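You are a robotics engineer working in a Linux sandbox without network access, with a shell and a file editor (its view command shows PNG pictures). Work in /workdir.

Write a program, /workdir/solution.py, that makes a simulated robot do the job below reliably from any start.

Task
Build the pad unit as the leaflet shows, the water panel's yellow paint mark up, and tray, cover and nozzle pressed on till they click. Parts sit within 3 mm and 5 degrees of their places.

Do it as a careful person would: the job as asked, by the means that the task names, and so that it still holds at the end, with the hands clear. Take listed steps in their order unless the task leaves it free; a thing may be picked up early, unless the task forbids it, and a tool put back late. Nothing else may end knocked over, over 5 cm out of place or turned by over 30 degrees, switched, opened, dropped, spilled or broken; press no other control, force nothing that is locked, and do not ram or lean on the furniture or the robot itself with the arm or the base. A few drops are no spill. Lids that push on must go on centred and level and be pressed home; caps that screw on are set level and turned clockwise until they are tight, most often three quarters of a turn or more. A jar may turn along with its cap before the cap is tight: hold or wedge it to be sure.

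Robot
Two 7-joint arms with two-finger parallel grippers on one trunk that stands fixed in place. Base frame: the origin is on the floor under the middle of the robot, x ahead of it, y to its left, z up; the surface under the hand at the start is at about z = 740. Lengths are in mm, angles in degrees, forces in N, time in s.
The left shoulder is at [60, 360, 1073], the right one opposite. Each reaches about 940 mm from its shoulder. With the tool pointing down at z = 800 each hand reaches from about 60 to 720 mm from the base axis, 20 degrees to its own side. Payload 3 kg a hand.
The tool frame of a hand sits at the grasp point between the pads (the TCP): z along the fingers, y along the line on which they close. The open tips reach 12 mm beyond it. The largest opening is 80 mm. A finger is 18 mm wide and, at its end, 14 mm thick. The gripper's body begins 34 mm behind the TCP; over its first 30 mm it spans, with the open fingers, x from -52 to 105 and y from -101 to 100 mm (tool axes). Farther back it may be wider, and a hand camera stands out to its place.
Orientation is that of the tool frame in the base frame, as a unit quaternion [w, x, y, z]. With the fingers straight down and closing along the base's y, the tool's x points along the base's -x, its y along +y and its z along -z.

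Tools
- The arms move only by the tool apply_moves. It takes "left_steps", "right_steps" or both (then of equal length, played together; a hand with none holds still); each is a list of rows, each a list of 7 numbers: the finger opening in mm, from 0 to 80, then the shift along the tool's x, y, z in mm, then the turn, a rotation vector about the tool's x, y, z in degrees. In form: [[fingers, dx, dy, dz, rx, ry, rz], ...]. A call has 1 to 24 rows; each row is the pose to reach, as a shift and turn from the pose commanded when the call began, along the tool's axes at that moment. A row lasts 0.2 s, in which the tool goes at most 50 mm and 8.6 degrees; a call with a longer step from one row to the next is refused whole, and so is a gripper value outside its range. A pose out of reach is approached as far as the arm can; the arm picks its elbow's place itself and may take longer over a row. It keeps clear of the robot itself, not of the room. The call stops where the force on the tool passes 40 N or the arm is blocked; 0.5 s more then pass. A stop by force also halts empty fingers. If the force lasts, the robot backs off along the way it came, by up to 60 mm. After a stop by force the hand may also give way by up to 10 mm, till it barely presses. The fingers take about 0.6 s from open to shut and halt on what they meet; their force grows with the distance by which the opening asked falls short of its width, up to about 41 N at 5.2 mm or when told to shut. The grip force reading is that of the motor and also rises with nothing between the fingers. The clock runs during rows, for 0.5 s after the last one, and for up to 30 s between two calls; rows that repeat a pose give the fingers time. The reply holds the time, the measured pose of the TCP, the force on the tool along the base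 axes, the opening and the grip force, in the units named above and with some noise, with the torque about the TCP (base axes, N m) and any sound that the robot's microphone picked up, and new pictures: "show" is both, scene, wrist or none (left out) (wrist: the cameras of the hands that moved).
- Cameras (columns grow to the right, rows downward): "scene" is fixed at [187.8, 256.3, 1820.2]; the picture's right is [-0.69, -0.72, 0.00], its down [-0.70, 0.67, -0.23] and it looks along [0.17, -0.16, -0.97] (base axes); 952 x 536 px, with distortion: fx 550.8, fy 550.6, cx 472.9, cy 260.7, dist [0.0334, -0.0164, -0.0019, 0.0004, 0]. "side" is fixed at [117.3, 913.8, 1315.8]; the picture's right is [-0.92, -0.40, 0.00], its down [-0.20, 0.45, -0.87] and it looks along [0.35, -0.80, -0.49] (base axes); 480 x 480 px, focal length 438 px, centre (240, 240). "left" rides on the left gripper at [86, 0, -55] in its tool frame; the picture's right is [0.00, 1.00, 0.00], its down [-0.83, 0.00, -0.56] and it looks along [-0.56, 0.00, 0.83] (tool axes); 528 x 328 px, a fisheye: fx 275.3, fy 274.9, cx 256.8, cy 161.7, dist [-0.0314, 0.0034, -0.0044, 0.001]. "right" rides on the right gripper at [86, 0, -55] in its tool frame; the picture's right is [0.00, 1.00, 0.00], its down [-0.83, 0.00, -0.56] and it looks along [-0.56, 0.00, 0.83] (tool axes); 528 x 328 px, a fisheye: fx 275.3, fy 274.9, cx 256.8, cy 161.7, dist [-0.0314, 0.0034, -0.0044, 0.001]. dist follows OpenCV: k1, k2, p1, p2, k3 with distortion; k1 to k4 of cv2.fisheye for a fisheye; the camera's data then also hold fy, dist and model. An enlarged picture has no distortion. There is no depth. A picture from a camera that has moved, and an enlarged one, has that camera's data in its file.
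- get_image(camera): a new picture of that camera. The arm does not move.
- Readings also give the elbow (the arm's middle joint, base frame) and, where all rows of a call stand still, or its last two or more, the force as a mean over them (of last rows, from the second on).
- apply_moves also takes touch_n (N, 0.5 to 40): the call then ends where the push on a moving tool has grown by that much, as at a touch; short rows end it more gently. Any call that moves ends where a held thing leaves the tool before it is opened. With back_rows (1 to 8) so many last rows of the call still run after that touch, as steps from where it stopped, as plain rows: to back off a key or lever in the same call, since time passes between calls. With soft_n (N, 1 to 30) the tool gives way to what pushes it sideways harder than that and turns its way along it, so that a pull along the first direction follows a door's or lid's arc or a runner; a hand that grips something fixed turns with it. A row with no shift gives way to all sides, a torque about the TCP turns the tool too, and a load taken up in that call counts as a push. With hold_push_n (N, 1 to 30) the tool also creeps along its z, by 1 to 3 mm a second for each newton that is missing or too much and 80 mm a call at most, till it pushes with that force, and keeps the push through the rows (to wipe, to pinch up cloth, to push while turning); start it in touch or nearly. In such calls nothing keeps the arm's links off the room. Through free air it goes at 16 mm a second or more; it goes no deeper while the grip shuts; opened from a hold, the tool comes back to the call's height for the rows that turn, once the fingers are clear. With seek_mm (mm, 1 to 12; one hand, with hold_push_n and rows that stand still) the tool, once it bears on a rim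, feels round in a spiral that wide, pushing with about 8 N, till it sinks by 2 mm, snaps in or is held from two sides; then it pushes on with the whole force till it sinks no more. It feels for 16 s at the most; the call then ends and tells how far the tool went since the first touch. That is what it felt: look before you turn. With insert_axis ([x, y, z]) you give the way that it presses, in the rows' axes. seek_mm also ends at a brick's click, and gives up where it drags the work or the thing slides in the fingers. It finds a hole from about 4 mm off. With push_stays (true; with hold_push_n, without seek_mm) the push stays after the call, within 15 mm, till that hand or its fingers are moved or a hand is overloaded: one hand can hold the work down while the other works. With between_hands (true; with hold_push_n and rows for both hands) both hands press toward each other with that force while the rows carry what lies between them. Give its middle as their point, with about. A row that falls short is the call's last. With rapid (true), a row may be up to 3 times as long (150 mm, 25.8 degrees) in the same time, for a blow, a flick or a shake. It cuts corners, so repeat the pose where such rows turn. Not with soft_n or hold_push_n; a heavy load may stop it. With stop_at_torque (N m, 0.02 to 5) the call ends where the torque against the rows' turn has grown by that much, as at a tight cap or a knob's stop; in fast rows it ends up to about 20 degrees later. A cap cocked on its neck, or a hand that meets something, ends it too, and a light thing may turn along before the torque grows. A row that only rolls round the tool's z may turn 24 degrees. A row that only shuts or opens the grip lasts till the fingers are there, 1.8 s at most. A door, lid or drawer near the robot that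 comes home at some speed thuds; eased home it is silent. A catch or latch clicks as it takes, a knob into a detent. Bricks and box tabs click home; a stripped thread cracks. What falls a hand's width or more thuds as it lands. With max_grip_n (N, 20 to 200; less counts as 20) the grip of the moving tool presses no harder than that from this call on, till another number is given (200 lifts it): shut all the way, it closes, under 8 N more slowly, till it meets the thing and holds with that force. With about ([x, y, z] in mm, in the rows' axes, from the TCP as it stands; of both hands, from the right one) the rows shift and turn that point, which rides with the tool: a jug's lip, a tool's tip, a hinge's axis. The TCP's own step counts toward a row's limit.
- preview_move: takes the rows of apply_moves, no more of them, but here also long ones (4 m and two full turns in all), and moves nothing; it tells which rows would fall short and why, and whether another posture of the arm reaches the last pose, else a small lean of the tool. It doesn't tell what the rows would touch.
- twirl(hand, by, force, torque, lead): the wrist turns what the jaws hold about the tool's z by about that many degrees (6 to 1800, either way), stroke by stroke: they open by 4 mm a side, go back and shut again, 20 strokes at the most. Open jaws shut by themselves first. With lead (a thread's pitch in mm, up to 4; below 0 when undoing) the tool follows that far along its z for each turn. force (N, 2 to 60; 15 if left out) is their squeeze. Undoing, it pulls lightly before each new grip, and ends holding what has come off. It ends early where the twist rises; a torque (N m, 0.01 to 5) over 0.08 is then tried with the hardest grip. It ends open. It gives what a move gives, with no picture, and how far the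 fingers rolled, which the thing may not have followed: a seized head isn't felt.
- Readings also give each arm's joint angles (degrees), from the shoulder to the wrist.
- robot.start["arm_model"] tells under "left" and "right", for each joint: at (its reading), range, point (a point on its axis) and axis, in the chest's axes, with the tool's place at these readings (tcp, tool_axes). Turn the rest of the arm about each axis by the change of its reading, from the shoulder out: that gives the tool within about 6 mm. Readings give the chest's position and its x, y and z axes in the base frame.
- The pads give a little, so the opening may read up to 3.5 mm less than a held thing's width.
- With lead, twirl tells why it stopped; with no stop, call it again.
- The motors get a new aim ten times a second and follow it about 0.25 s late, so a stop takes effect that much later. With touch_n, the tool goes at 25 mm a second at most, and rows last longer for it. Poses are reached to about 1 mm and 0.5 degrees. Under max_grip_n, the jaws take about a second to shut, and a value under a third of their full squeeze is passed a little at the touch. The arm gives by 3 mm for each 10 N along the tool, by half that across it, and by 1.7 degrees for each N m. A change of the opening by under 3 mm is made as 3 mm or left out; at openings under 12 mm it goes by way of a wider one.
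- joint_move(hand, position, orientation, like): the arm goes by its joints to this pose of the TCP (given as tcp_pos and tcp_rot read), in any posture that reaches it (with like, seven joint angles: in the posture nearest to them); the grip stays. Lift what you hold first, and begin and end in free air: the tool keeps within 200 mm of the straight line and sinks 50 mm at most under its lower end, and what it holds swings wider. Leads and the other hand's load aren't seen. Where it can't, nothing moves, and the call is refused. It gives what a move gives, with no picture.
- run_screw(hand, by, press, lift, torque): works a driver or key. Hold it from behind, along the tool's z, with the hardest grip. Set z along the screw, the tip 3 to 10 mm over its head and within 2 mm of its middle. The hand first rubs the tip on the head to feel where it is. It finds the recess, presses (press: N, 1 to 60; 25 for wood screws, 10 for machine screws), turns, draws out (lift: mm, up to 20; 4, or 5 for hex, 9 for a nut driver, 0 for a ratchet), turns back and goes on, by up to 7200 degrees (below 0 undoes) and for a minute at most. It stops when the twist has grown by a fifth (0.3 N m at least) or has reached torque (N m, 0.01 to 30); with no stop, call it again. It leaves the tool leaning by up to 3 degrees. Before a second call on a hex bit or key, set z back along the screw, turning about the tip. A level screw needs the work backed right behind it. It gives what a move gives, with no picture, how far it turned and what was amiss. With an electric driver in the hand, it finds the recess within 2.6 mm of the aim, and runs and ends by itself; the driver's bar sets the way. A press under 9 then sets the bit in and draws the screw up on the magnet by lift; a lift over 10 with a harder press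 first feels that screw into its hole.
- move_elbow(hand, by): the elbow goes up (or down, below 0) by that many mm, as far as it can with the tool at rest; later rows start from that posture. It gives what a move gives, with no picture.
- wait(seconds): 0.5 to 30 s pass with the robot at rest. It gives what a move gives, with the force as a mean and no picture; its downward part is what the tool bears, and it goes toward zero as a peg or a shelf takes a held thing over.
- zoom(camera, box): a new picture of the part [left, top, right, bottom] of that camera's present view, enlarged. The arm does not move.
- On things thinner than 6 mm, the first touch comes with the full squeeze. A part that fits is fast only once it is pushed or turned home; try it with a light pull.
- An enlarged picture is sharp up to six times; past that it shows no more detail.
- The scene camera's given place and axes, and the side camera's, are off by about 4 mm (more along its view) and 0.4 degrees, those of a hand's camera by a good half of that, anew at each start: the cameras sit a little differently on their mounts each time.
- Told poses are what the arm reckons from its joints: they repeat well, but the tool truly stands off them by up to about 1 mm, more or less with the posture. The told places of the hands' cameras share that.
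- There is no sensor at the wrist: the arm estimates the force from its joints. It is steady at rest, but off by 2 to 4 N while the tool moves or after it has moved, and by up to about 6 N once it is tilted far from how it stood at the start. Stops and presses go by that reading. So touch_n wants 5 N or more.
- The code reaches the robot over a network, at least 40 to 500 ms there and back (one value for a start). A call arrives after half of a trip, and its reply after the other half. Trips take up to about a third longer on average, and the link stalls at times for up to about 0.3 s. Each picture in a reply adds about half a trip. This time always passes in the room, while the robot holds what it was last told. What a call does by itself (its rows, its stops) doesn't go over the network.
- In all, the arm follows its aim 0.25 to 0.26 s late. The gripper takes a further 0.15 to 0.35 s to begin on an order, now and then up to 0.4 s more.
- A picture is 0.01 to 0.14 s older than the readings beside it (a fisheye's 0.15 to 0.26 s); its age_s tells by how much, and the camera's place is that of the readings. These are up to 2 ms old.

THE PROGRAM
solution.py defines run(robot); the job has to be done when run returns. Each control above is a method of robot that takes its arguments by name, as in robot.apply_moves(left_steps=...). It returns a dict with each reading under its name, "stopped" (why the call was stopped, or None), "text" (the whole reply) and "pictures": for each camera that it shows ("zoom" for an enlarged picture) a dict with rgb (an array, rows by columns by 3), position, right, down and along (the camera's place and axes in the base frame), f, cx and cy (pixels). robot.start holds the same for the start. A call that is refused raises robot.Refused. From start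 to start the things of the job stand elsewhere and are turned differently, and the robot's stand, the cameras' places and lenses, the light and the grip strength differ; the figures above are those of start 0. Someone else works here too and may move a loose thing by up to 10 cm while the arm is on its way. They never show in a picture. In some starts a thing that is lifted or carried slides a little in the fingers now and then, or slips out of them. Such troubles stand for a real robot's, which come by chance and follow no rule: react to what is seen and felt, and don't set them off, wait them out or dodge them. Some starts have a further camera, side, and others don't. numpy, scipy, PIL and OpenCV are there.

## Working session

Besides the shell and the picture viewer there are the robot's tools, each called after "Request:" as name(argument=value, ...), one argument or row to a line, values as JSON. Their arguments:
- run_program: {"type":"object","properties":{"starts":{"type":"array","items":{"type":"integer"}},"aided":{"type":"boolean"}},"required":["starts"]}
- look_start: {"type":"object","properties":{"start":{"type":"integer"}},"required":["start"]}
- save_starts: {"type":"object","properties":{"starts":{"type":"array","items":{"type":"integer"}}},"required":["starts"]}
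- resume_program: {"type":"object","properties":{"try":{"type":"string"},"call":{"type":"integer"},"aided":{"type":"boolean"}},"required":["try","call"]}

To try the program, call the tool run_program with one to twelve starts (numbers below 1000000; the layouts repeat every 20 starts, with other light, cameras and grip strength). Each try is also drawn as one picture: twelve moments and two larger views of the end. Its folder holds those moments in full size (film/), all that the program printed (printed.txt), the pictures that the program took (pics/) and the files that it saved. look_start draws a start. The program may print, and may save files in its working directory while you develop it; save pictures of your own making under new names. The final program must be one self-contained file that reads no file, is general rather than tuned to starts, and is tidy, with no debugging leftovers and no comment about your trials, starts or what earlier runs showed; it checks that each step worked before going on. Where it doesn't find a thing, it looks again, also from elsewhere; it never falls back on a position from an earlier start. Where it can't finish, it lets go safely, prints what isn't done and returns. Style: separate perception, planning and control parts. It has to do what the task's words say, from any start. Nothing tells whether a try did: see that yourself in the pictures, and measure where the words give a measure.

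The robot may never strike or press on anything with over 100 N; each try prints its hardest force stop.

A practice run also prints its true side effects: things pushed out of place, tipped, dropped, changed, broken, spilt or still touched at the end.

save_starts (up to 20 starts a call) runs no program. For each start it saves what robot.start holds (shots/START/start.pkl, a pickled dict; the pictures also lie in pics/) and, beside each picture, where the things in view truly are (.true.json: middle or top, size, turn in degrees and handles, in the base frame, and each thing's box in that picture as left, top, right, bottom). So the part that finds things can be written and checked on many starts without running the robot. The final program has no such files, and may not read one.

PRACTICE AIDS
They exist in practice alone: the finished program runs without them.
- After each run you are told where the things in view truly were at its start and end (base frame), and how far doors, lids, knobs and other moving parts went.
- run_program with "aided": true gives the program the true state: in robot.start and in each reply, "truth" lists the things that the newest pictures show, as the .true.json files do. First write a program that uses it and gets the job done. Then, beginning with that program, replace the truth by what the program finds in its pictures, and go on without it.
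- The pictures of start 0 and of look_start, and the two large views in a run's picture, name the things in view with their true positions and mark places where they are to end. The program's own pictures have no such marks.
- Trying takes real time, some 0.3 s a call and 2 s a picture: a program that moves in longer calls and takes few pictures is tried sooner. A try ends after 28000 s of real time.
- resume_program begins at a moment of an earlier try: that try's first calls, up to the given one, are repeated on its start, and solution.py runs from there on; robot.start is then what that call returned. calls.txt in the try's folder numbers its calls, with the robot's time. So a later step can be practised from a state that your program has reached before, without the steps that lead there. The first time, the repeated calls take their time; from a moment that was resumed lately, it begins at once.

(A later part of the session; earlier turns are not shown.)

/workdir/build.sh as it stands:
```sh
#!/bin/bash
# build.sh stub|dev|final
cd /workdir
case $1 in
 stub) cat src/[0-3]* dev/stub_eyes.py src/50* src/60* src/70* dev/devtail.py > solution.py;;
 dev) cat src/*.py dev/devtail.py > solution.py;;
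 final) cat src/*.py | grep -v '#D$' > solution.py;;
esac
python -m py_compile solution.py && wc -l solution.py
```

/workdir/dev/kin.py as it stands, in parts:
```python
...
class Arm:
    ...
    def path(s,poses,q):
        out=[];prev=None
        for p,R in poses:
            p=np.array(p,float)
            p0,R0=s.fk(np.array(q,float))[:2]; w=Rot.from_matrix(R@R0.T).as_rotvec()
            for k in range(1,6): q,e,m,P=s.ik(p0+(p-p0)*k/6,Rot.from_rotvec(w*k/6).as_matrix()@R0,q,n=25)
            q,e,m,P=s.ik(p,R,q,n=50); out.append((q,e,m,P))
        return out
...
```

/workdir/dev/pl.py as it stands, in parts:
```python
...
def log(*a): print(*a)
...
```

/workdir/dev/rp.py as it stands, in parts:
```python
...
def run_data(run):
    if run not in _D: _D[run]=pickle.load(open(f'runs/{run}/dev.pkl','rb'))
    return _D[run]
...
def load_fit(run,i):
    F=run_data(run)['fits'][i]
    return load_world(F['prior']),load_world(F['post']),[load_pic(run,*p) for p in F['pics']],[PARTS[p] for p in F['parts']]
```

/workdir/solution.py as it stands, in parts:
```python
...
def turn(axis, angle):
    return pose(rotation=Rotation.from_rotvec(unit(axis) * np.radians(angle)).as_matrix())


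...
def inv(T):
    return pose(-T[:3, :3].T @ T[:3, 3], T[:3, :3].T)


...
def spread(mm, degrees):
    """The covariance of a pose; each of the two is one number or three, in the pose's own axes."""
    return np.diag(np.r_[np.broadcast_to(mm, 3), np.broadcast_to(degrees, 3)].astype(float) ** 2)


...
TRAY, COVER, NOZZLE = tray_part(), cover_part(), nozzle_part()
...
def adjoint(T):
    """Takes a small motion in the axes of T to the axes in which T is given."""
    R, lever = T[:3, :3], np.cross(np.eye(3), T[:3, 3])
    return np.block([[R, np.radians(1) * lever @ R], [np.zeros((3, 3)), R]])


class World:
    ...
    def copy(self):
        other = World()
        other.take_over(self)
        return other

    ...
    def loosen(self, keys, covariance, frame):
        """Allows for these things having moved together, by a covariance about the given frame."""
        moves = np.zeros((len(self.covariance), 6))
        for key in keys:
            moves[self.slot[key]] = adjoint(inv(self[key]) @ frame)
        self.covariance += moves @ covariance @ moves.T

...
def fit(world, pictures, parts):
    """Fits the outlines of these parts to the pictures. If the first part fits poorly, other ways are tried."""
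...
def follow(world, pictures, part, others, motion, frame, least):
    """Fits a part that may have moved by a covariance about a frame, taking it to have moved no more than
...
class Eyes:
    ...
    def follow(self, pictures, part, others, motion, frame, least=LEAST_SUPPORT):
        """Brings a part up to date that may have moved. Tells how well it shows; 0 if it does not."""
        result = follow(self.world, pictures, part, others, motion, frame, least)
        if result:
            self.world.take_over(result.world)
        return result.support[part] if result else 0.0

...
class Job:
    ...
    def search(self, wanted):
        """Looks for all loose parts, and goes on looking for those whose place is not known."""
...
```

View /workdir/v/n124b.png

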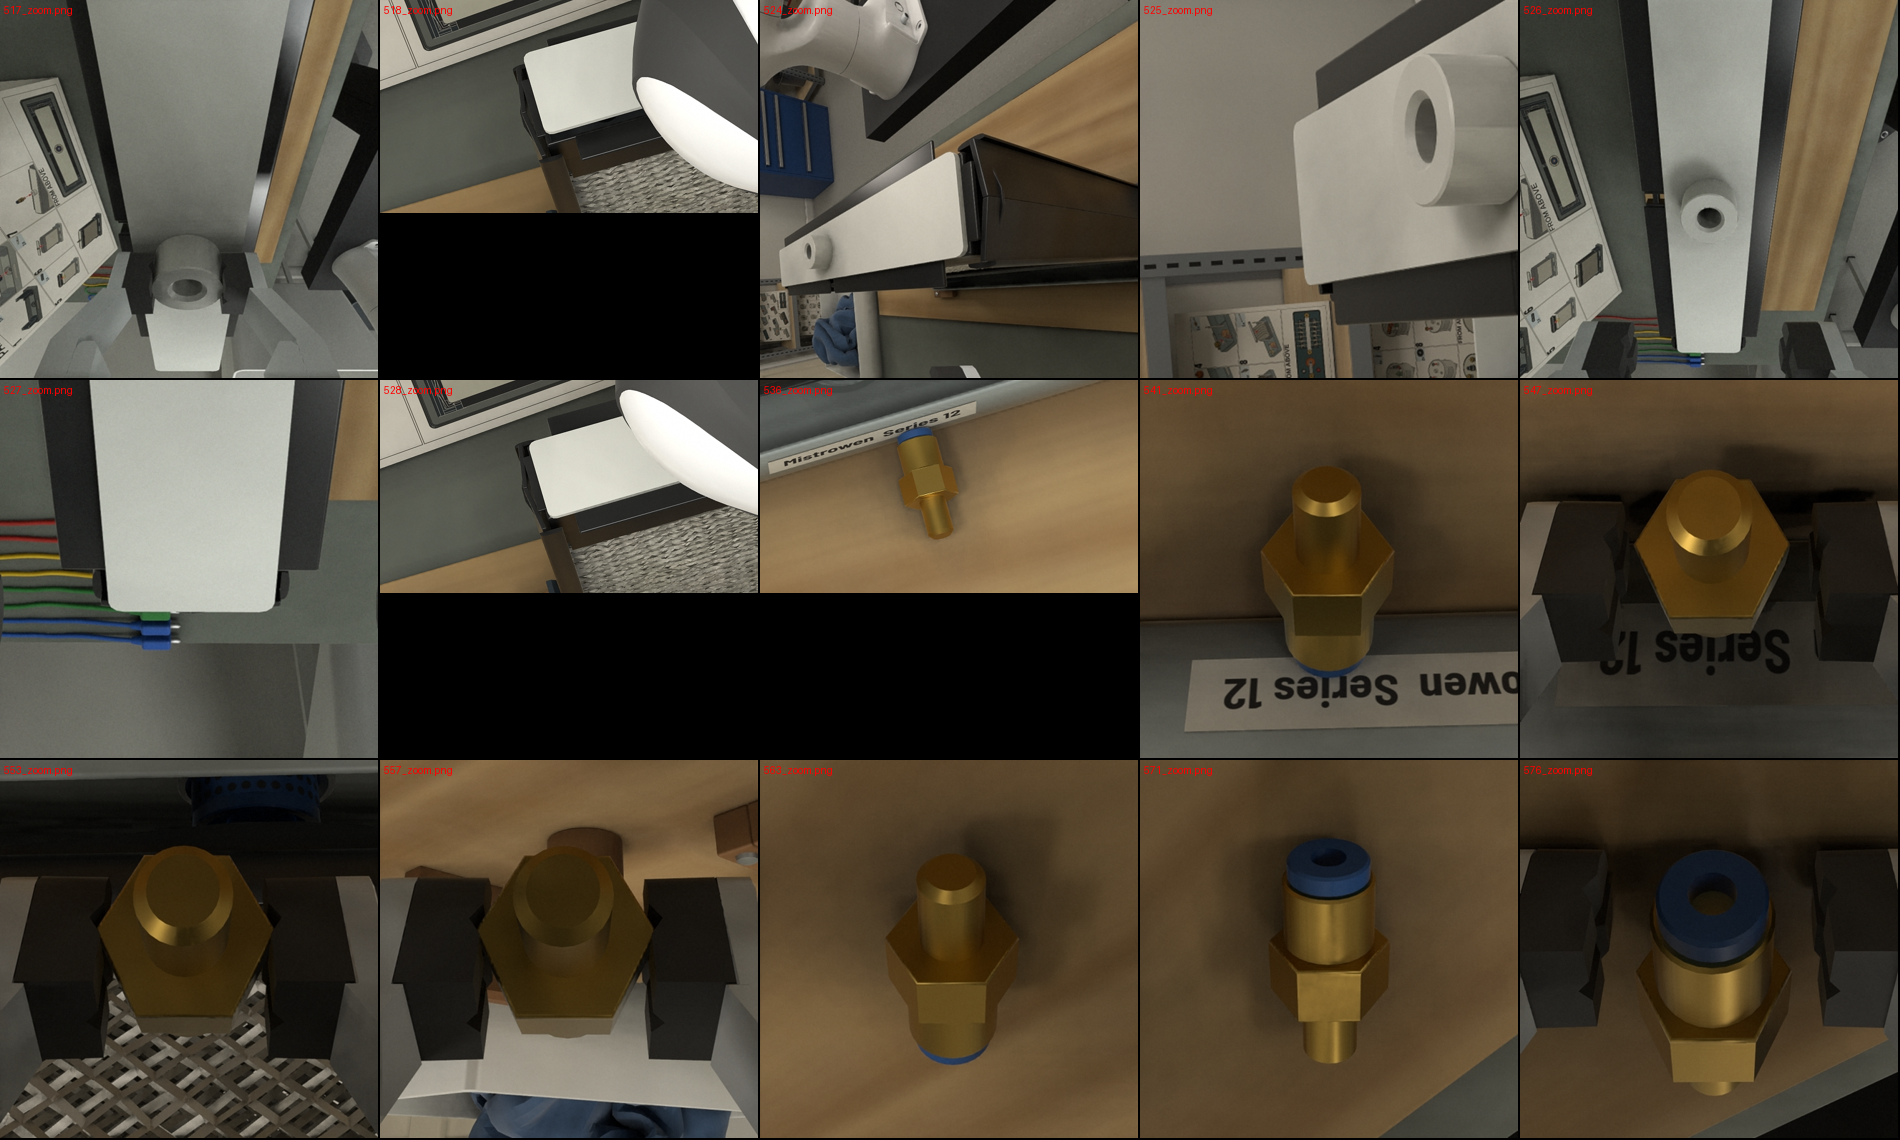

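```bash
cd /workdir && ls dev; cat dev/sf.py; cat src/60_control.py | sed -n 1,200p; grep -n -B1 -A22 'def route' src/50_planning.py; grep -n 'HOVER\|BACK_OFF =' src/*.py | head -4; grep -n -A6 'def spread\|def flat\|def apart' src/10_geometry.py
```

```text
armov.py
calib.py
calls.py
chain.py
colstat.py
devtail.py
e1.py
e2.py
e3.py
e4.py
e5.py
e6.py
ed.py
f1.py
fake.py
gaugestat.py
k1.py
kin.py
lab.py
m1.py
m2.py
mont.py
p1.py
p2.py
p3.py
p4.py
panelstat.py
pl.py
rect.py
rel.py
resume.py
rf.py
rp.py
second.py
sf.py
sheet.py
stub_eyes.py
t_dbg.py
t_links.py
t_null.py
t_plan.py
t_tight.py
tomo.py
tomo2.py
tour.py
unused.py
xlib.py
# sf.py run fit[:pic,pic] ... [-c cols] [-k scale] [-r refit] [-g gamma]
exec(open('/workdir/dev/rp.py').read())
import argparse; A=argparse.ArgumentParser(); A.add_argument('run'); A.add_argument('fits',nargs='+'); A.add_argument('-c',type=int,default=2); A.add_argument('-k',type=float,default=1.); A.add_argument('-r',action='store_true'); A.add_argument('-p',action='store_true'); A.add_argument('-n',action='store_true'); A.add_argument('-g',type=float,default=.7); a=A.parse_args()
ims=[]
for spec in a.fits:
    i,_,sel=spec.partition(':'); W,T,pics,parts=load_fit(a.run,int(i))
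    if a.r:
        R=fit(W,pics,parts) if run_data(a.run)['fits'][int(i)].get('motion') is None else follow(W,pics,parts[0],parts[1:],*(run_data(a.run)['fits'][int(i)][k] for k in('motion','frame')),0.42); T,sup=R.world,R.support; print(i,{p.name:(round(float(v),2),twist(inv(W[p])@T[p])) for p,v in sup.items()})
    for j,p in enumerate(pics):
        if not sel or str(j) in sel.split(','):
            im=overlay(p,W if a.p else T,[] if a.n else parts,a.k*528/max(p.size)*(1.4 if p.camera=='scene' else 1),a.g); ims.append(label(im,f'#{i}:{j} {p.camera} n{p.n} f{p.f:.0f}'))
sheet(ims,a.c)
# ==================================================================================================
# Control
# ==================================================================================================

MAX_ROWS = 24
JOINT_LEG = 50.0
SIDES = {"left": 1, "right": -1}
ARM_ERROR = spread(0.7, 0.06)


class Link:
    """Makes the calls to the robot, keeps its latest readings and tells the world of them."""

    def __init__(self, robot, world):
        self.robot, self.world = robot, world
        self.readings, self.postures = {}, {}
        self.at_rest = True
        self.clicked = False
        self._take_in(robot.start)

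    def call(self, name, **arguments):
        try:
            reply = getattr(self.robot, name)(**arguments)
        except self.robot.Refused as refusal:
            raise Refusal(f"{name} was refused: {refusal}") from refusal
        self.at_rest = name in ("wait", "zoom")
        self.clicked |= any(line.startswith("heard") and ("snap" in line or "click" in line)
                            for line in reply["text"].splitlines())
        self._take_in(reply)
        dev_call(self, name, arguments, reply)  #D
        return reply

    def _take_in(self, reply):
        self.readings.update(reply)
        for side in SIDES:
            w, x, y, z = self.readings[f"{side}_tcp_rot"]
            told = pose(self.readings[f"{side}_tcp_pos"], Rotation.from_quat([x, y, z, w]).as_matrix())
            self.world.local[f"{side} as told"] = told
            posture = np.array(self.readings[f"{side}_joint angles"])
            if side in self.postures:
                kept = np.exp(-np.abs(posture - self.postures[side]).max() / 70)
                self.world.fade(f"{side} tool", kept, pose(), ARM_ERROR)
            else:
                self.world.place(f"{side} tool", pose(), ARM_ERROR, f"{side} as told")
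            self.postures[side] = posture


class Hand:
    """Moves one arm and its gripper, and keeps track of what it holds."""

    def __init__(self, link, world, name):
        self.link, self.world, self.name = link, world, name
        self.side, self.tool = SIDES[name], f"{name} tool"
        self.arm = Arm(link.readings, name)
        self.command, self.opening = self.told, min(self.width, 80.0)
        self.load = self.grasp = self.grip_width = None

    def _reading(self, name):
        return np.array(self.link.readings[f"{self.name}_{name}"], float)

    @property
    def told(self):
        return self.world[f"{self.name} as told"]

    @property
    def pose(self):
        return self.world[self.tool]

    @property
    def aim(self):
        """Where the tool has been sent; friction in the joints keeps it a little off that."""
        return self.command @ self.world.local[self.tool]

    @property
    def held(self):
        """The load's pose in the tool's axes."""
        return self.world.local[self.load]

    @property
    def joints(self):
        return self._reading("joint angles")

    @property
    def width(self):
        return float(self._reading("width"))

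    @property
    def pushing(self):
        return np.linalg.norm(self._reading("wrist_force")) > 15

    def tool_solids(self):
        """The gripper and its load, in the tool's axes."""
        solids = gripper_solids(self.width)
        return solids + self.load.solids.at(self.held) if self.load else solids

    def solids(self, bulk=0.0):
        """The gripper and the arm, the latter thicker by `bulk`, where they are now."""
        balls = [pose(middle) for middle in self.arm.balls(self.joints[None])[0]]
        return gripper_solids(self.width).at(self.pose) + Solids(balls, np.outer(self.arm.RADII, [0.9] * 3) + bulk)

    def _move(self, name, commands, **arguments):
        """Makes a call that goes through these commanded poses. Tells whether a touch ended it."""
        stopped = self.link.call(name, **arguments)["stopped"] or ""
        if stopped:
            passed = [between(a, b, share) for a, b in zip([self.command, *commands], commands)
                      for share in np.linspace(0, 1, 9)]
            commands = [min(passed, key=lambda T: apart(T, self.told)[0])]
        followed = np.less(apart(commands[-1], self.told), (3, 1.5)).all() or (self.pushing and not stopped)
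        self.command = commands[-1] if followed else self.told
        if self.command is not commands[-1]: log('aim reset', self.name, name, np.round(twist(inv(commands[-1]) @ self.told), 1))  #D
        if self.load and ("left the tool" in stopped or self.width < self.grip_width - 5):
            lost = self.load
            self.release()
            raise Slip(lost)
        if stopped and "as much as was asked" not in stopped:
            raise Trouble(f"the {self.name} hand was stopped: {stopped}")
        return bool(stopped)

    def _rows(self, openings, commands, **options):
        rows = [[float(opening), *map(float, twist(inv(self.command) @ T))] for opening, T in zip(openings, commands)]
        return self._move("apply_moves", commands, **{f"{self.name}_steps": rows}, **options)

    def play(self, poses, **options):
        """Goes through these poses, one to a row. Tells whether a touch ended the move."""
        commands = np.array(poses) @ inv(self.world.local[self.tool])
        for first in range(0, len(commands), MAX_ROWS):
            chunk = list(commands[first:first + MAX_ROWS])
            if self._rows([self.opening] * len(chunk), chunk, **options):
                return True
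            distance, angle = apart(self.told, chunk[-1])
            if distance > 15 and self.pushing and options:
                return True
            if distance > 15 or angle > 6:
                raise Trouble(f"the {self.name} hand fell {distance:.0f} mm and {angle:.0f} degrees short")
        return False

    def _leg(self, q):
        """Goes by the joints to a posture. Tells whether the arm has taken it."""
        tool = self.arm.forward(q[None])[0][0]
        x, y, z, w = Rotation.from_matrix(tool[:3, :3]).as_quat().tolist()
        try:
            self._move("joint_move", [tool], hand=self.name, position=tool[:3, 3].tolist(),
                       orientation=[w, x, y, z], like=q.tolist())
        except Refusal:
            return False
        return np.abs(np.diff(self.arm.balls(np.array([q, self.joints])), axis=0)).max() < 30

    def follow(self, route):
        """Goes by the joints from posture to posture, in legs short enough to stay on the way.

        If the robot refuses a leg, or takes another posture than the one asked, this stops and gives the
        middle of that leg."""
        t0 = DEV['t']  #D
        for a, b in zip(route, route[1:]):
            stations = np.linspace(a, b, int(np.abs(a - b).max() / JOINT_LEG) + 2)
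            for last, q in zip(stations, stations[1:]):
                if not self._leg(q):
                    log('diverted', np.round(last), np.round(q), np.round(self.joints))  #D
                    return (last + q) / 2
        log('follow', self.name, len(route), '%.1fs' % (DEV['t'] - t0), np.abs(route[0] - route[-1]).max().round(), 'want', np.round(route[-1]).astype(int), 'off', np.abs(self.joints - route[-1]).max().round(1))  #D
        return None

    def line(self, target, pace=0.3):
        """Goes straight to a pose, gathering and losing speed gently; pace 1 is the fastest."""
        distance, angle = apart(self.aim, target)
        count = int(np.ceil(max(distance / 45, angle / 7.5) / pace)) + 3
        speed = np.minimum(np.minimum(np.arange(1, count + 1), np.arange(count, 0, -1)), 4)
        self.play([between(self.aim, target, share) for share in np.cumsum(speed) / speed.sum()])

    def feel(self, targets, force, step=4.0):
        """Goes straight from target to target until it is pushed back. Tells whether it was."""
        poses = []
        for a, b in zip([self.aim, *targets], targets):
            distance, angle = apart(a, b)
            count = max(int(np.ceil(max(distance, 4 * angle) / step)), 1)
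            poses += [between(a, b, n / count) for n in range(1, count + 1)]
        return self.play(poses, touch_n=force)

    def set_fingers(self, opening):
        if opening == 0 or abs(opening - self.width) > 1.5:
            self.opening = opening
            self._rows([opening] * 3, [self.command] * 3)

    def grip(self, part, grasp):
        """Closes on a part, gently at first, and checks by the width that it is between the pads."""
        openings = [*np.arange(self.width - 4, max(grasp.width + 2, 12), -4.0), 0, 0, 0]
        self.opening = 0
        self._rows(openings, [self.command] * len(openings))
        log('grip', self.name, part.name, self.width, self._reading('grasp_force'), self._reading('wrist_force'))  #D
        if not (grasp.width - 4 if grasp.exact else 1) < self.width < grasp.width + 3:
            width = self.width
            self.set_fingers(grasp.opening)
            raise Trouble(f"the fingers closed to {width:.0f} mm on the {part.name}")
        self.load, self.grasp, self.grip_width = part, grasp, self.width
        self.world.place(part, inv(grasp.tool), spread(0, 0), self.tool)
        self.world.loosen([part], grasp.error, self.pose)

    def release(self):
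        if self.world.carrier[self.load] == self.tool:
            self.world.carry(self.load, BASE)
290-
291:    def route(self, hand, goal, shunned=()):
292-        """Postures from the present one to the goal, with free straight lines between them that pass
293-        none of the shunned postures."""
294-        arm, obstacles, moving = hand.arm, self.obstacles(hand), hand.tool_solids()
295-        nodes = np.array([hand.joints, goal])
296-        ends = arm.forward(nodes)[0][:, :3, 3]
297-        at_ends = self.clearance(arm, nodes, moving, obstacles)
298-
299-        def free(a, b):
300-            q = np.linspace(a, b, int(np.abs(a - b).max() / 2) + 3)
301-            if any(np.abs(q - posture).max(1).min() < 8 for posture in shunned):
302-                return False
303-            away = np.linalg.norm(arm.forward(q)[0][:, None, :3, 3] - ends, axis=2)
304-            needed = np.minimum(TRAVEL_GAP, (at_ends - 1 - 0.2 * np.abs(at_ends) + 0.1 * away).min(1))
305-            return (self.clearance(arm, q, moving, obstacles) >= needed).all()
306-
307-        if free(*nodes):
308-            return nodes
309-        sideways = (*itertools.product((0, -90, -180), (0, 140)), (60, 0), (0, -70))
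310-        offsets = [shift(x, y * hand.side, z) for x, y in sideways for z in (0, 60, 140, 240, 340)]
311-        seeds = np.linspace(*nodes, 5)
312-        detours = np.array([offset @ T for T in arm.forward(seeds)[0] for offset in offsets])
313-        q, margin = arm.solve(detours, np.repeat(seeds, len(offsets), 0), 20)
src/50_planning.py:8:BACK_OFF = 80.0       # how far from a grasp the hand stops to look
src/50_planning.py:9:HOVER = 35.0          # how far above the unit a part is lined up
src/50_planning.py:152:        return [seat @ turn(Z, angle) for angle in part.turns], part.depth - stop + HOVER
src/70_job.py:351:            self.travel(hand, self.holding(hand, part.depth + HOVER), self.plan.place)
51:def apart(A, B):
52-    """The distance and the angle between two poses."""
53-    v = twist(inv(A) @ B)
54-    return np.linalg.norm(v[:3]), np.linalg.norm(v[3:])
55-
56-
57-def between(A, B, fraction):
--
75:def spread(mm, degrees):
76-    """The covariance of a pose; each of the two is one number or three, in the pose's own axes."""
77-    return np.diag(np.r_[np.broadcast_to(mm, 3), np.broadcast_to(degrees, 3)].astype(float) ** 2)
78-
79-
80:def flat(mm, degrees):
81-    """The covariance of a thing that may have slid on what it stands on."""
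82-    return spread(np.r_[np.broadcast_to(mm, 2), 0], (0, 0, degrees))
83-
84-
85-class Solids:
86-    """A set of boxes, each given by the pose of its middle and half its three lengths."""
```

```bash
cd /workdir && grep -n 'nozzle' runs/038_start101/log.txt | tail -14 | cut -c1-220
```

```text
222:405   592 #84 follow 0.85:5*,0.85:0,0.85:-5 s nozzle 0.85 d0.4/0.0 T-B[ 1.5 -0.7 -0.4] y-66.0 t90
223:405   592 plan nozzle ('left', '7.0', array([  3.,   0.,  22.,  -0., -90.,  -0.]), 30.5, array([54., 38.,  0., 98., -0., 44., 78.]), array([ 589.,   35., 1110.]))
225:410   601 #85 follow 0.83:-0*,0.83:-5,0.82:-11 l nozzle 0.83 d0.6/0.0 T-B[ 1.2 -0.2 -0.4] y-66.0 t90
227:415   610 #86 follow 0.78:-1*,0.79:-6,0.79:-12 l nozzle 0.78 d0.0/0.0 T-B[ 1.2 -0.2 -0.3] y-66.0 t90
229:417   614 grip left nozzle 15.8 30.9 [-1.7  0.1  1.8]
230:419   619 #87 follow 0.00:0,0.00:-3,0.00:-6 NONE  nozzle 0.00 d0.0/0.0 T-B[  1.6  -0.5 -79.8] y-66.0 t90
232:426   629 #88 follow 0.60:-2*,0.62:-6,0.62:-11 l nozzle 0.60 d0.3/0.1 T-B[0.4 0.2 0.1] y90.0 t0; cover 0.54 d0.1/0.0 T-B[-0.6  0.5  0.1] y-90.0 t0; tray 0.00 d0.0/0.0 T-B[-0.6  0.5  0.1] y-90.0 t0
235:432   636 #89 follow 0.87:19*,0.87:12,0.87:6 lrs nozzle 0.87 d0.9/0.5 T-B[-0.2  0.1  0.1] y90.0 t0; cover 0.74 d0.2/0.0 T-B[-0.5  0.4 -0. ] y-90.0 t0; tray 0.85 d0.2/0.0 T-B[-0.5  0.4 -0.1] y-90.0 t0
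236:432   636   > nozzle off [-0.7 -0.3 50.4 -0.5 -0.3  0.1] doubt [0.35 0.36 0.29] ('slid', array([-0.2, -0.1,  0.7,  0.1, -0.3,  0.4]))
237:437   642 #90 follow 0.86:27*,0.87:19,0.85:12 lrs nozzle 0.86 d0.1/0.2 T-B[-0.2  0.4 -0. ] y90.0 t0; cover 0.71 d0.0/0.0 T-B[-0.5  0.4  0. ] y-90.0 t0; tray 0.89 d0.0/0.0 T-B[-0.6  0.4 -0.1] y-90.0 t0
238:437   642   > nozzle off [ 0.3 -0.  20.6 -0.4  0.   0.1] doubt [0.31 0.3  0.3 ] ('slid', array([-0.1, -0. ,  0.6,  0.1, -0.3,  0.5]))
242:445   658 #91 follow 0.77:22,0.80:26*,0.79:21 lrs nozzle 0.80 d1.6/0.4 T-B[-0.6  0.7  0.5] y89.0 t1; cover 0.71 d0.3/0.0 T-B[-0.4  1.2 -0.2] y-90.0 t0; tray 0.85 d0.3/0.1 T-B[-0.4  1.1 -0.1] y-90.0 t0
243:445   658   > FINAL True nozzle off [-0.3 -0.5 -1.2  0.5  0.7  0.2] doubt [0.27 0.28 0.2 ]
247:451   673 END base [590.  36. 804.] strainer [ -1.   0. -34.] frame [ -1.   0. 129.] panel [  0.   0. 134.] tray [ -1.   0. 261.] cover [ -1.   0. 292.] nozzle [ -1.   0. 313.]
```

```bash
cd /workdir && cat dev/rp.py | head -60; cp solution.py /tmp/solution_final_041.py; cp -r src /tmp/src_bak_ctx12
```

```text
# replay tools
exec(open('/workdir/dev/pl.py').read())
def key(k): return PARTS.get(k,k)
def load_world(d):
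    W=World(); W.local={key(k):v for k,v in d['local'].items() if k!='pads'}; W.carrier={key(k):key(v) for k,v in d['carrier'].items()}; W.slot={key(k):v for k,v in d['slot'].items()}
    W.covariance=d['covariance'].astype(float); W.mounted=[PARTS[p] for p in d['mounted']]; return W
_D={}
def run_data(run):
    if run not in _D: _D[run]=pickle.load(open(f'runs/{run}/dev.pkl','rb'))
    return _D[run]
_P={}
def _pics(run):
    if run not in _P:
        calls=[int(l.split()[0]) for l in open(f'runs/{run}/calls.txt') if l.split()[-1]=='zoom']
        files=sorted(glob.glob(f'runs/{run}/pics/*_zoom.png'),key=lambda f:int(os.path.basename(f).split('_')[0]))
        if len(calls)!=len(files):
            calls=calls[-len(files):]; first=run_data(run)['fits'][0]['pics'][0][0]; calls=[c-calls[0]+first for c in calls]
        _P[run]={n-int(os.environ.get('OFF',0)):f[:-4] for n,f in zip(calls,files)}
    return _P[run]
def load_pic(run,n,cam,poses,half):
    f=_pics(run)[n]; c=json.load(open(f+'.json')); c['rgb']=cv2.imread(f+'.png')[...,::-1].copy()
    p=Picture(c,cam,Solids(poses.astype(float),half)); p.n=n; p.told=cam_pose(c); return p
def load_fit(run,i):
    F=run_data(run)['fits'][i]
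    return load_world(F['prior']),load_world(F['post']),[load_pic(run,*p) for p in F['pics']],[PARTS[p] for p in F['parts']]
```

```bash
cd /workdir && cat dev/pl.py | head -20; cat > dev/roll.py <<'E'
exec(open('/workdir/dev/rp.py').read())
import sys,re
def recover(W,pics,parts,motion,frame,mode):
    if mode==0:
        A=adjoint(inv(frame)@W[NOZZLE])
        return follow(W,pics,NOZZLE,parts[1:],motion+A@spread(0,(0,0,8))@A.T,frame,0.42)
    if mode==1:
        out=[]
        for a in (0,-12,12,-24,24):
            T=W.copy(); T.local[NOZZLE]=T.local[NOZZLE]@turn(Z,a); T.loosen([NOZZLE],spread(0,(0,0,4)),T[NOZZLE])
            out.append(fit(T,pics,[NOZZLE]))
        return max(out,key=lambda r:r.evidence)
for run in sys.argv[2:]:
    run=run.split('/')[-1]
    F=run_data(run)['fits']
    idx=[i for i,f in enumerate(F) if f['parts'][:2]==['nozzle','cover'] and f['post']['carrier'].get('nozzle','').endswith('tool')][:2]
    lines={int(re.search(r'#(\d+)',l).group(1)):l for l in open(f'runs/{run}/log.txt') if re.search(r' #\d+ ',l)}
    for i in idx:
        W,T,pics,parts=load_fit(run,i); res=[]
        m=re.search(r'nozzle.*? y(\S+) t',lines[i])
        mode=int(sys.argv[1])
        for d in (0,-6,12,-20,28):
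            V=(W if mode==0 else T).copy(); V.local[NOZZLE]=V.local[NOZZLE]@turn(Z,d)
            R=recover(V,pics,parts,F[i]['motion'],F[i]['frame'],mode)
            if not R: res.append('   none'); continue
            x=R.world[NOZZLE][:3,0]; yaw=np.degrees(np.arctan2(x[1],x[0]))
            res.append('%5.1f/%.2f'%((yaw-float(m.group(1))+90+30)%60-30,R.support[NOZZLE]))
        print(run,i,''.join(p.camera[0] for p in pics).ljust(4),m.group(1),*res,flush=True)
E
export OMP_NUM_THREADS=1; ./build.sh dev; (timeout 500 python dev/roll.py 0 runs/038_start* > /tmp/r0.txt 2>&1 &  timeout 500 python dev/roll.py 1 runs/038_start* > /tmp/r1.txt 2>&1; wait); cat /tmp/r0.txt /tmp/r1.txt; cp /tmp/solution_final_041.py solution.py
```

```text
# perception lab
import sys,glob,pickle,json,os,time
os.chdir('/workdir')
DEV={}
def log(*a): print(*a)
for f in sorted(glob.glob('src/*.py')):
    if os.path.basename(f)<'45': exec(compile(open(f).read(),f,'exec'))
np.set_printoptions(suppress=True,precision=2,linewidth=200)
PARTS={p.name:p for p in (BASE,*ORDER)}
NAMES={'drain strainer':STRAINER,'short pad frame':FRAME,'small water panel':PANEL,'black water tray':TRAY,'splash cover':COVER,'feed nozzle':NOZZLE,'drain base':BASE}
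def truth_pose(part,t):
    x,y,z=t['centre']; R=turn(Z,t['yaw']+90)
    if part is BASE: return shift(x,y,752)@R
    if part is STRAINER: return shift(x,y,752)
    if part is PANEL: return shift(x,y,752)@part.rests[0]
    off=0
    return shift(x,y,752)@R@shift(off)@part.rests[0]
def start_truth(n):
    T={}
    for f in glob.glob(f'/workdir/shots/{n%20}/pics/*.true.json'):
2619 solution.py
038_start101 88 l    90.0   0.1/0.60  -5.9/0.62  12.1/0.67 -19.9/0.60  28.1/0.58
038_start101 89 lrs  90.0   0.2/0.87  -5.3/0.83  12.0/0.85 -20.6/0.71  28.1/0.74
038_start102 90 l    90.0   0.4/0.60  -5.6/0.71  12.4/0.67 -19.6/0.58  28.4/0.58
038_start102 91 lr   90.0   0.5/0.85  -5.1/0.81  12.3/0.84 -20.3/0.76  28.3/0.80
038_start103 91 r    78.0  11.9/0.60   5.9/0.71  23.9/0.55  -8.1/0.53 -20.1/0.62
038_start103 92 lr   78.0  11.9/0.81   5.9/0.82  23.9/0.84  -7.8/0.79 -20.0/0.80
038_start104 104 l    90.0  -0.4/0.60  -6.4/0.60  11.6/0.67 -20.4/0.69  27.6/0.58
038_start104 105 lrs  90.0  -0.2/0.85  -5.6/0.82  11.7/0.83 -21.1/0.78  27.9/0.80
038_start105 83 l    90.0   0.2/0.59  -5.8/0.62  12.2/0.60 -19.8/0.57  28.2/0.58
038_start105 84 lrs  90.0   0.2/0.85  -5.5/0.84  12.2/0.82 -20.5/0.70  28.1/0.78
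038_start106 94 l    90.0   0.0/0.60  -6.0/0.61  12.0/0.67 -20.0/0.68  28.0/0.58
038_start106 95 lrs  90.0   0.3/0.84  -5.3/0.83  12.1/0.82 -20.3/0.77  28.1/0.76
038_start107 90 r    90.0   0.0/0.59  -6.0/0.63  12.0/0.63 -20.0/0.51  28.0/0.56
038_start107 91 lr   90.0   0.1/0.86  -4.5/0.83  11.7/0.81 -19.8/0.79  28.3/0.80
038_start108 104 l    91.0  -0.7/0.60  -6.7/0.63  11.3/0.68 -20.7/0.69  27.3/0.57
038_start108 105 lr   91.0  -0.5/0.85  -5.9/0.82  11.3/0.84 -21.2/0.71  27.2/0.80
038_start109 95 l    90.0  -0.3/0.60  -6.3/0.67  11.7/0.67 -20.3/0.59  27.7/0.58
038_start109 96 lrs  90.0  -0.1/0.87  -5.6/0.83  11.5/0.72 -20.9/0.73  27.8/0.71
038_start110 88 r    90.0   0.1/0.60  -5.9/0.58  12.1/0.68 -19.9/0.67  28.1/0.59
038_start110 89 lr   90.0   0.2/0.86  -4.5/0.86  11.7/0.85 -19.5/0.84  28.3/0.77
038_start111 93 l    91.0  -0.6/0.60  -6.6/0.63  11.4/0.67 -20.6/0.58  27.4/0.58
038_start111 94 lrs  91.0  -0.7/0.81  -6.1/0.81  11.2/0.82 -21.6/0.69  27.4/0.75
038_start112 111 l    -150.0   0.3/0.60  -5.7/0.61  12.3/0.68 -19.7/0.65  28.3/0.57
038_start112 112 lrs  -150.0   0.2/0.84  -4.9/0.84  12.1/0.82 -19.1/0.81  28.3/0.76
038_start101 88 l    90.0   0.1/0.60  -5.9/0.61   0.1/0.60  -7.9/0.61   4.1/0.60
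038_start101 89 lrs  90.0   0.8/0.86   5.1/0.84   0.8/0.86   3.7/0.86   3.7/0.86
038_start102 90 l    90.0   0.4/0.60   6.4/0.70   0.4/0.60   4.4/0.60   4.4/0.60
038_start102 91 lr   90.0   1.3/0.85  -1.9/0.85   1.3/0.85  28.3/0.78  28.2/0.79
038_start103 91 r    78.0  11.9/0.67  17.9/0.73  11.9/0.67  15.9/0.64  15.9/0.64
038_start103 92 lr   78.0  11.9/0.82  18.0/0.83  11.9/0.82  15.7/0.83  15.7/0.83
038_start104 104 l    90.0  -0.4/0.60  -6.4/0.59  -0.4/0.60   3.6/0.59   3.6/0.59
038_start104 105 lrs  90.0   0.0/0.85  -3.0/0.85   0.0/0.85   2.3/0.81   2.3/0.81
038_start105 83 l    90.0   0.2/0.59  -5.8/0.61   0.2/0.59  -7.8/0.61   4.2/0.49
038_start105 84 lrs  90.0  -0.0/0.85  -3.3/0.85  -0.0/0.85   2.3/0.83   2.3/0.83
038_start106 94 l    90.0   0.0/0.59  -6.0/0.60   0.0/0.59   4.0/0.59   4.0/0.59
038_start106 95 lrs  90.0   0.8/0.83  -2.3/0.83   0.8/0.83   3.6/0.81   3.6/0.81
038_start107 90 r    90.0   0.0/0.59   6.0/0.51   0.0/0.59   4.0/0.50   4.0/0.50
038_start107 91 lr   90.0   0.2/0.86  -1.5/0.83   0.2/0.86   1.5/0.86   1.5/0.86
038_start108 104 l    91.0  -0.7/0.60   5.3/0.63  -0.7/0.60 -20.7/0.69   3.3/0.61
038_start108 105 lr   91.0   0.2/0.85   4.6/0.82   0.2/0.85   3.0/0.84   3.0/0.84
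038_start109 95 l    90.0  -0.3/0.60  17.7/0.56  -0.3/0.60   3.7/0.60   3.7/0.60
038_start109 96 lrs  90.0   0.5/0.80   2.0/0.84   0.5/0.80   1.5/0.84   1.5/0.84
038_start110 88 r    90.0   0.1/0.60   6.1/0.62   0.1/0.60   4.1/0.61   4.1/0.61
038_start110 89 lr   90.0   0.3/0.85  -1.8/0.86   0.3/0.85  -2.4/0.86   2.2/0.85
038_start111 93 l    91.0  -0.6/0.60  -6.6/0.61  -0.6/0.60  -8.6/0.72   3.4/0.50
038_start111 94 lrs  91.0   0.2/0.81  -3.6/0.82   0.2/0.81  -4.5/0.82   2.4/0.79
038_start112 111 l    -150.0   0.3/0.59  -5.7/0.60   0.3/0.59  -7.7/0.62   4.3/0.59
038_start112 112 lrs  -150.0   0.1/0.83  -1.9/0.85   0.1/0.83   1.4/0.84   1.4/0.84
```

```bash
cd /workdir && grep -n 'nozzle' runs/038_start103/log.txt | tail -16 | cut -c1-200; for r in runs/03[0-58]_start*; do [ -f $r/log.txt ] && echo -n "$(basename $r):$(grep -h 'follow.* nozzle .*cover' $r/log.txt | tail -1 | sed -E 's/.*nozzle [^;]* y(\S+) t[0-9]+;.*/\1/') "; done
```

```text
173:302   511 #67 follow 0.83:5*,0.83:-2,0.83:-8 s nozzle 0.83 d0.0/0.0 T-B[ 0.8 -0.9 -0.5] y-69.0 t90
209:359   608 #79 follow 0.83:-1*,0.83:-3,0.84:-8 s nozzle 0.83 d0.5/0.1 T-B[ 0.4 -1.  -0.5] y-69.0 t90
233:407   696 #87 follow 0.83:2*,0.83:-2,0.84:-8 s nozzle 0.83 d0.0/0.0 T-B[ 0.3 -1.  -0.5] y-69.0 t90
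234:407   696 plan nozzle ('right', '8.7', array([   4.,    0.,   22.,   -0., -102.,   -0.]), 30.5, array([ 30.,  14.,   0., 146., -12.,   9.,  21.]), array([ 591.,   36., 1111.]))
236:412   705 #88 follow 0.81:0*,0.80:-5,0.81:-10 r nozzle 0.81 d0.1/0.1 T-B[ 0.3 -0.9 -0.5] y-69.0 t90
238:417   715 #89 follow 0.79:-1*,0.79:-7,0.79:-13 r nozzle 0.79 d0.2/0.0 T-B[ 0.2 -0.9 -0.4] y-69.0 t90
240:419   721 grip right nozzle 15.8 34.6 [ 0.8  1.4 -1.7]
241:421   726 #90 follow 0.00:0,0.00:-3,0.00:-6 NONE  nozzle 0.00 d0.0/0.0 T-B[ 14.1   5.  -78.8] y-69.0 t90
243:427   735 #91 follow 0.00:-3,0.60:-9*,0.62:-13 r nozzle 0.60 d4.5/0.2 T-B[-0.5 -0.5 -2.1] y78.0 t3; cover 0.50 d0.2/0.0 T-B[ 0.4  0.3 -0.1] y-90.0 t0; tray 0.00 d0.2/0.0 T-B[ 0.4  0.3 -0.1] y-90.0
246:432   743 #92 follow 0.81:15*,0.74:7,0.80:2 lr nozzle 0.81 d1.6/2.6 T-B[-0.3 -0.4 -0.3] y78.0 t3; cover 0.76 d0.2/0.0 T-B[ 0.3  0.1 -0.1] y-90.0 t0; tray 0.90 d0.1/0.0 T-B[ 0.3  0.2 -0.2] y-90.0 t
247:432   743   > nozzle off [ 4.7  1.5 47.7 -0.6 -2.4  0. ] doubt [0.32 0.71 0.65] ('slid', array([-3.8, -0.1, -3.4,  0.1, -2.3,  0.5]))
248:436   749 #93 follow 0.83:20*,0.83:13,0.83:6 lr nozzle 0.83 d0.2/0.2 T-B[ 0.7 -0.5 -1.1] y78.0 t1; cover 0.77 d0.1/0.0 T-B[ 0.4  0.  -0.1] y-90.0 t0; tray 0.90 d0.1/0.0 T-B[ 0.4  0.2 -0.2] y-90.0 
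249:436   749   > nozzle off [ 0.3  0.5 21.5  0.   0.1  0.1] doubt [0.33 0.66 0.69] ('slid', array([-3.6, -0.1, -3.6,  0.1, -2.2,  0.4]))
253:443   767 #94 follow 0.62:16*,0.79:11,0.78:7 lr nozzle 0.62 d0.7/1.0 T-B[ 0.3 -0.9  3.6] y78.0 t1; cover 0.74 d0.3/0.1 T-B[ 0.6 -0.8 -0.2] y-90.0 t0; tray 0.88 d0.2/0.0 T-B[ 0.6 -0.7 -0.2] y-90.0 
254:443   767   > FINAL True nozzle off [-0.3 -0.  -4.3  0.5  0.2  0. ] doubt [0.28 0.38 0.31]
258:449   784 END base [590.  35. 804.] strainer [  0.   1. -34.] frame [  1.   0. 129.] panel [  1.  -1. 134.] tray [  1.   0. 261.] cover [  1.   0. 292.] nozzle [  1.   0. 313.]
030_start51:90.0 030_start57:90.0 030_start60:90.0 030_start61:90.0 030_start62:-90.0 030_start63:90.0 030_start64:90.0 030_start65:89.0 030_start66:90.0 030_start67:91.0 030_start68:90.0 030_start69:90.0 031_start66:90.0 031_start70:90.0 031_start71:89.0 031_start72:89.0 031_start73:91.0 031_start74:83.0 031_start75:90.0 031_start76:-150.0 031_start77:147.0 031_start78:90.0 032_start74:91.0 032_start79:90.0 032_start80:89.0 032_start81: 032_start82:90.0 032_start83:90.0 032_start84:90.0 032_start85:-91.0 032_start86:90.0 032_start87:33.0 032_start88:89.0 032_start89:101.0 033_start30:63.0 033_start39:100.0 033_start44:90.0 033_start56:90.0 033_start57:29.0 033_start58:89.0 033_start62:77.0 033_start76:105.0 033_start77:48.0 033_start81:90.0 033_start85:91.0 033_start87:150.0 034_start40: 034_start41: 034_start42: 034_start43: 034_start44: 034_start45: 034_start46: 034_start48: 034_start49: 034_start50: 034_start54: 034_start57: 035_start100:90.0 035_start44:89.0 035_start90: 035_start91:89.0 035_start92:90.0 035_start93:90.0 035_start94:91.0 035_start95:90.0 035_start96:90.0 035_start97: 035_start98:83.0 035_start99:89.0 038_start101:89.0 038_start102:90.0 038_start103:78.0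 038_start104:90.0 038_start105:90.0 038_start106:90.0 038_start107:90.0 038_start108:90.0 038_start109:90.0 038_start110:90.0 038_start111:90.0 038_start112:-150.0 
```

```bash
cd /workdir && cmp solution.py runs/041_start124/solution.py && echo same; cat > dev/yellow.py <<'E'
import sys,glob,json,os,numpy as np,cv2
from PIL import Image, ImageDraw
ims=[]
for run in sys.argv[1:]:
    pick=None
    for f in sorted(glob.glob(run+'/pics/*_zoom.json'),key=lambda f:int(os.path.basename(f).split('_')[0])):
        c=json.load(open(f))
        if c['along'][2]<-0.9 and 1260<c['position'][2]<1325 and c['f']<700:
            im=cv2.imread(f[:-5]+'.png'); h=cv2.cvtColor(im,cv2.COLOR_BGR2HSV); H,Wd=h.shape[:2]
            mid=h[H//3:2*H//3,Wd//3:2*Wd//3]
            y=((mid[...,0]>20)&(mid[...,0]<33)&(mid[...,1]>140)).mean()
            if y>0.03: pick=f
    if not pick: print(run,'none'); continue
    im=Image.open(pick[:-5]+'.png').convert('RGB'); im.thumbnail((300,300)); ImageDraw.Draw(im).text((4,4),run.split('_')[-1]+' '+os.path.basename(pick)[:3],fill=(255,0,0)); ims.append(im)
W=Image.new('RGB',(302*4,302*((len(ims)+3)//4)))
for i,im in enumerate(ims): W.paste(im,((i%4)*302,(i//4)*302))
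W.save('v/yellow.png')
E
python dev/yellow.py runs/041_start*
```

```text
same
```

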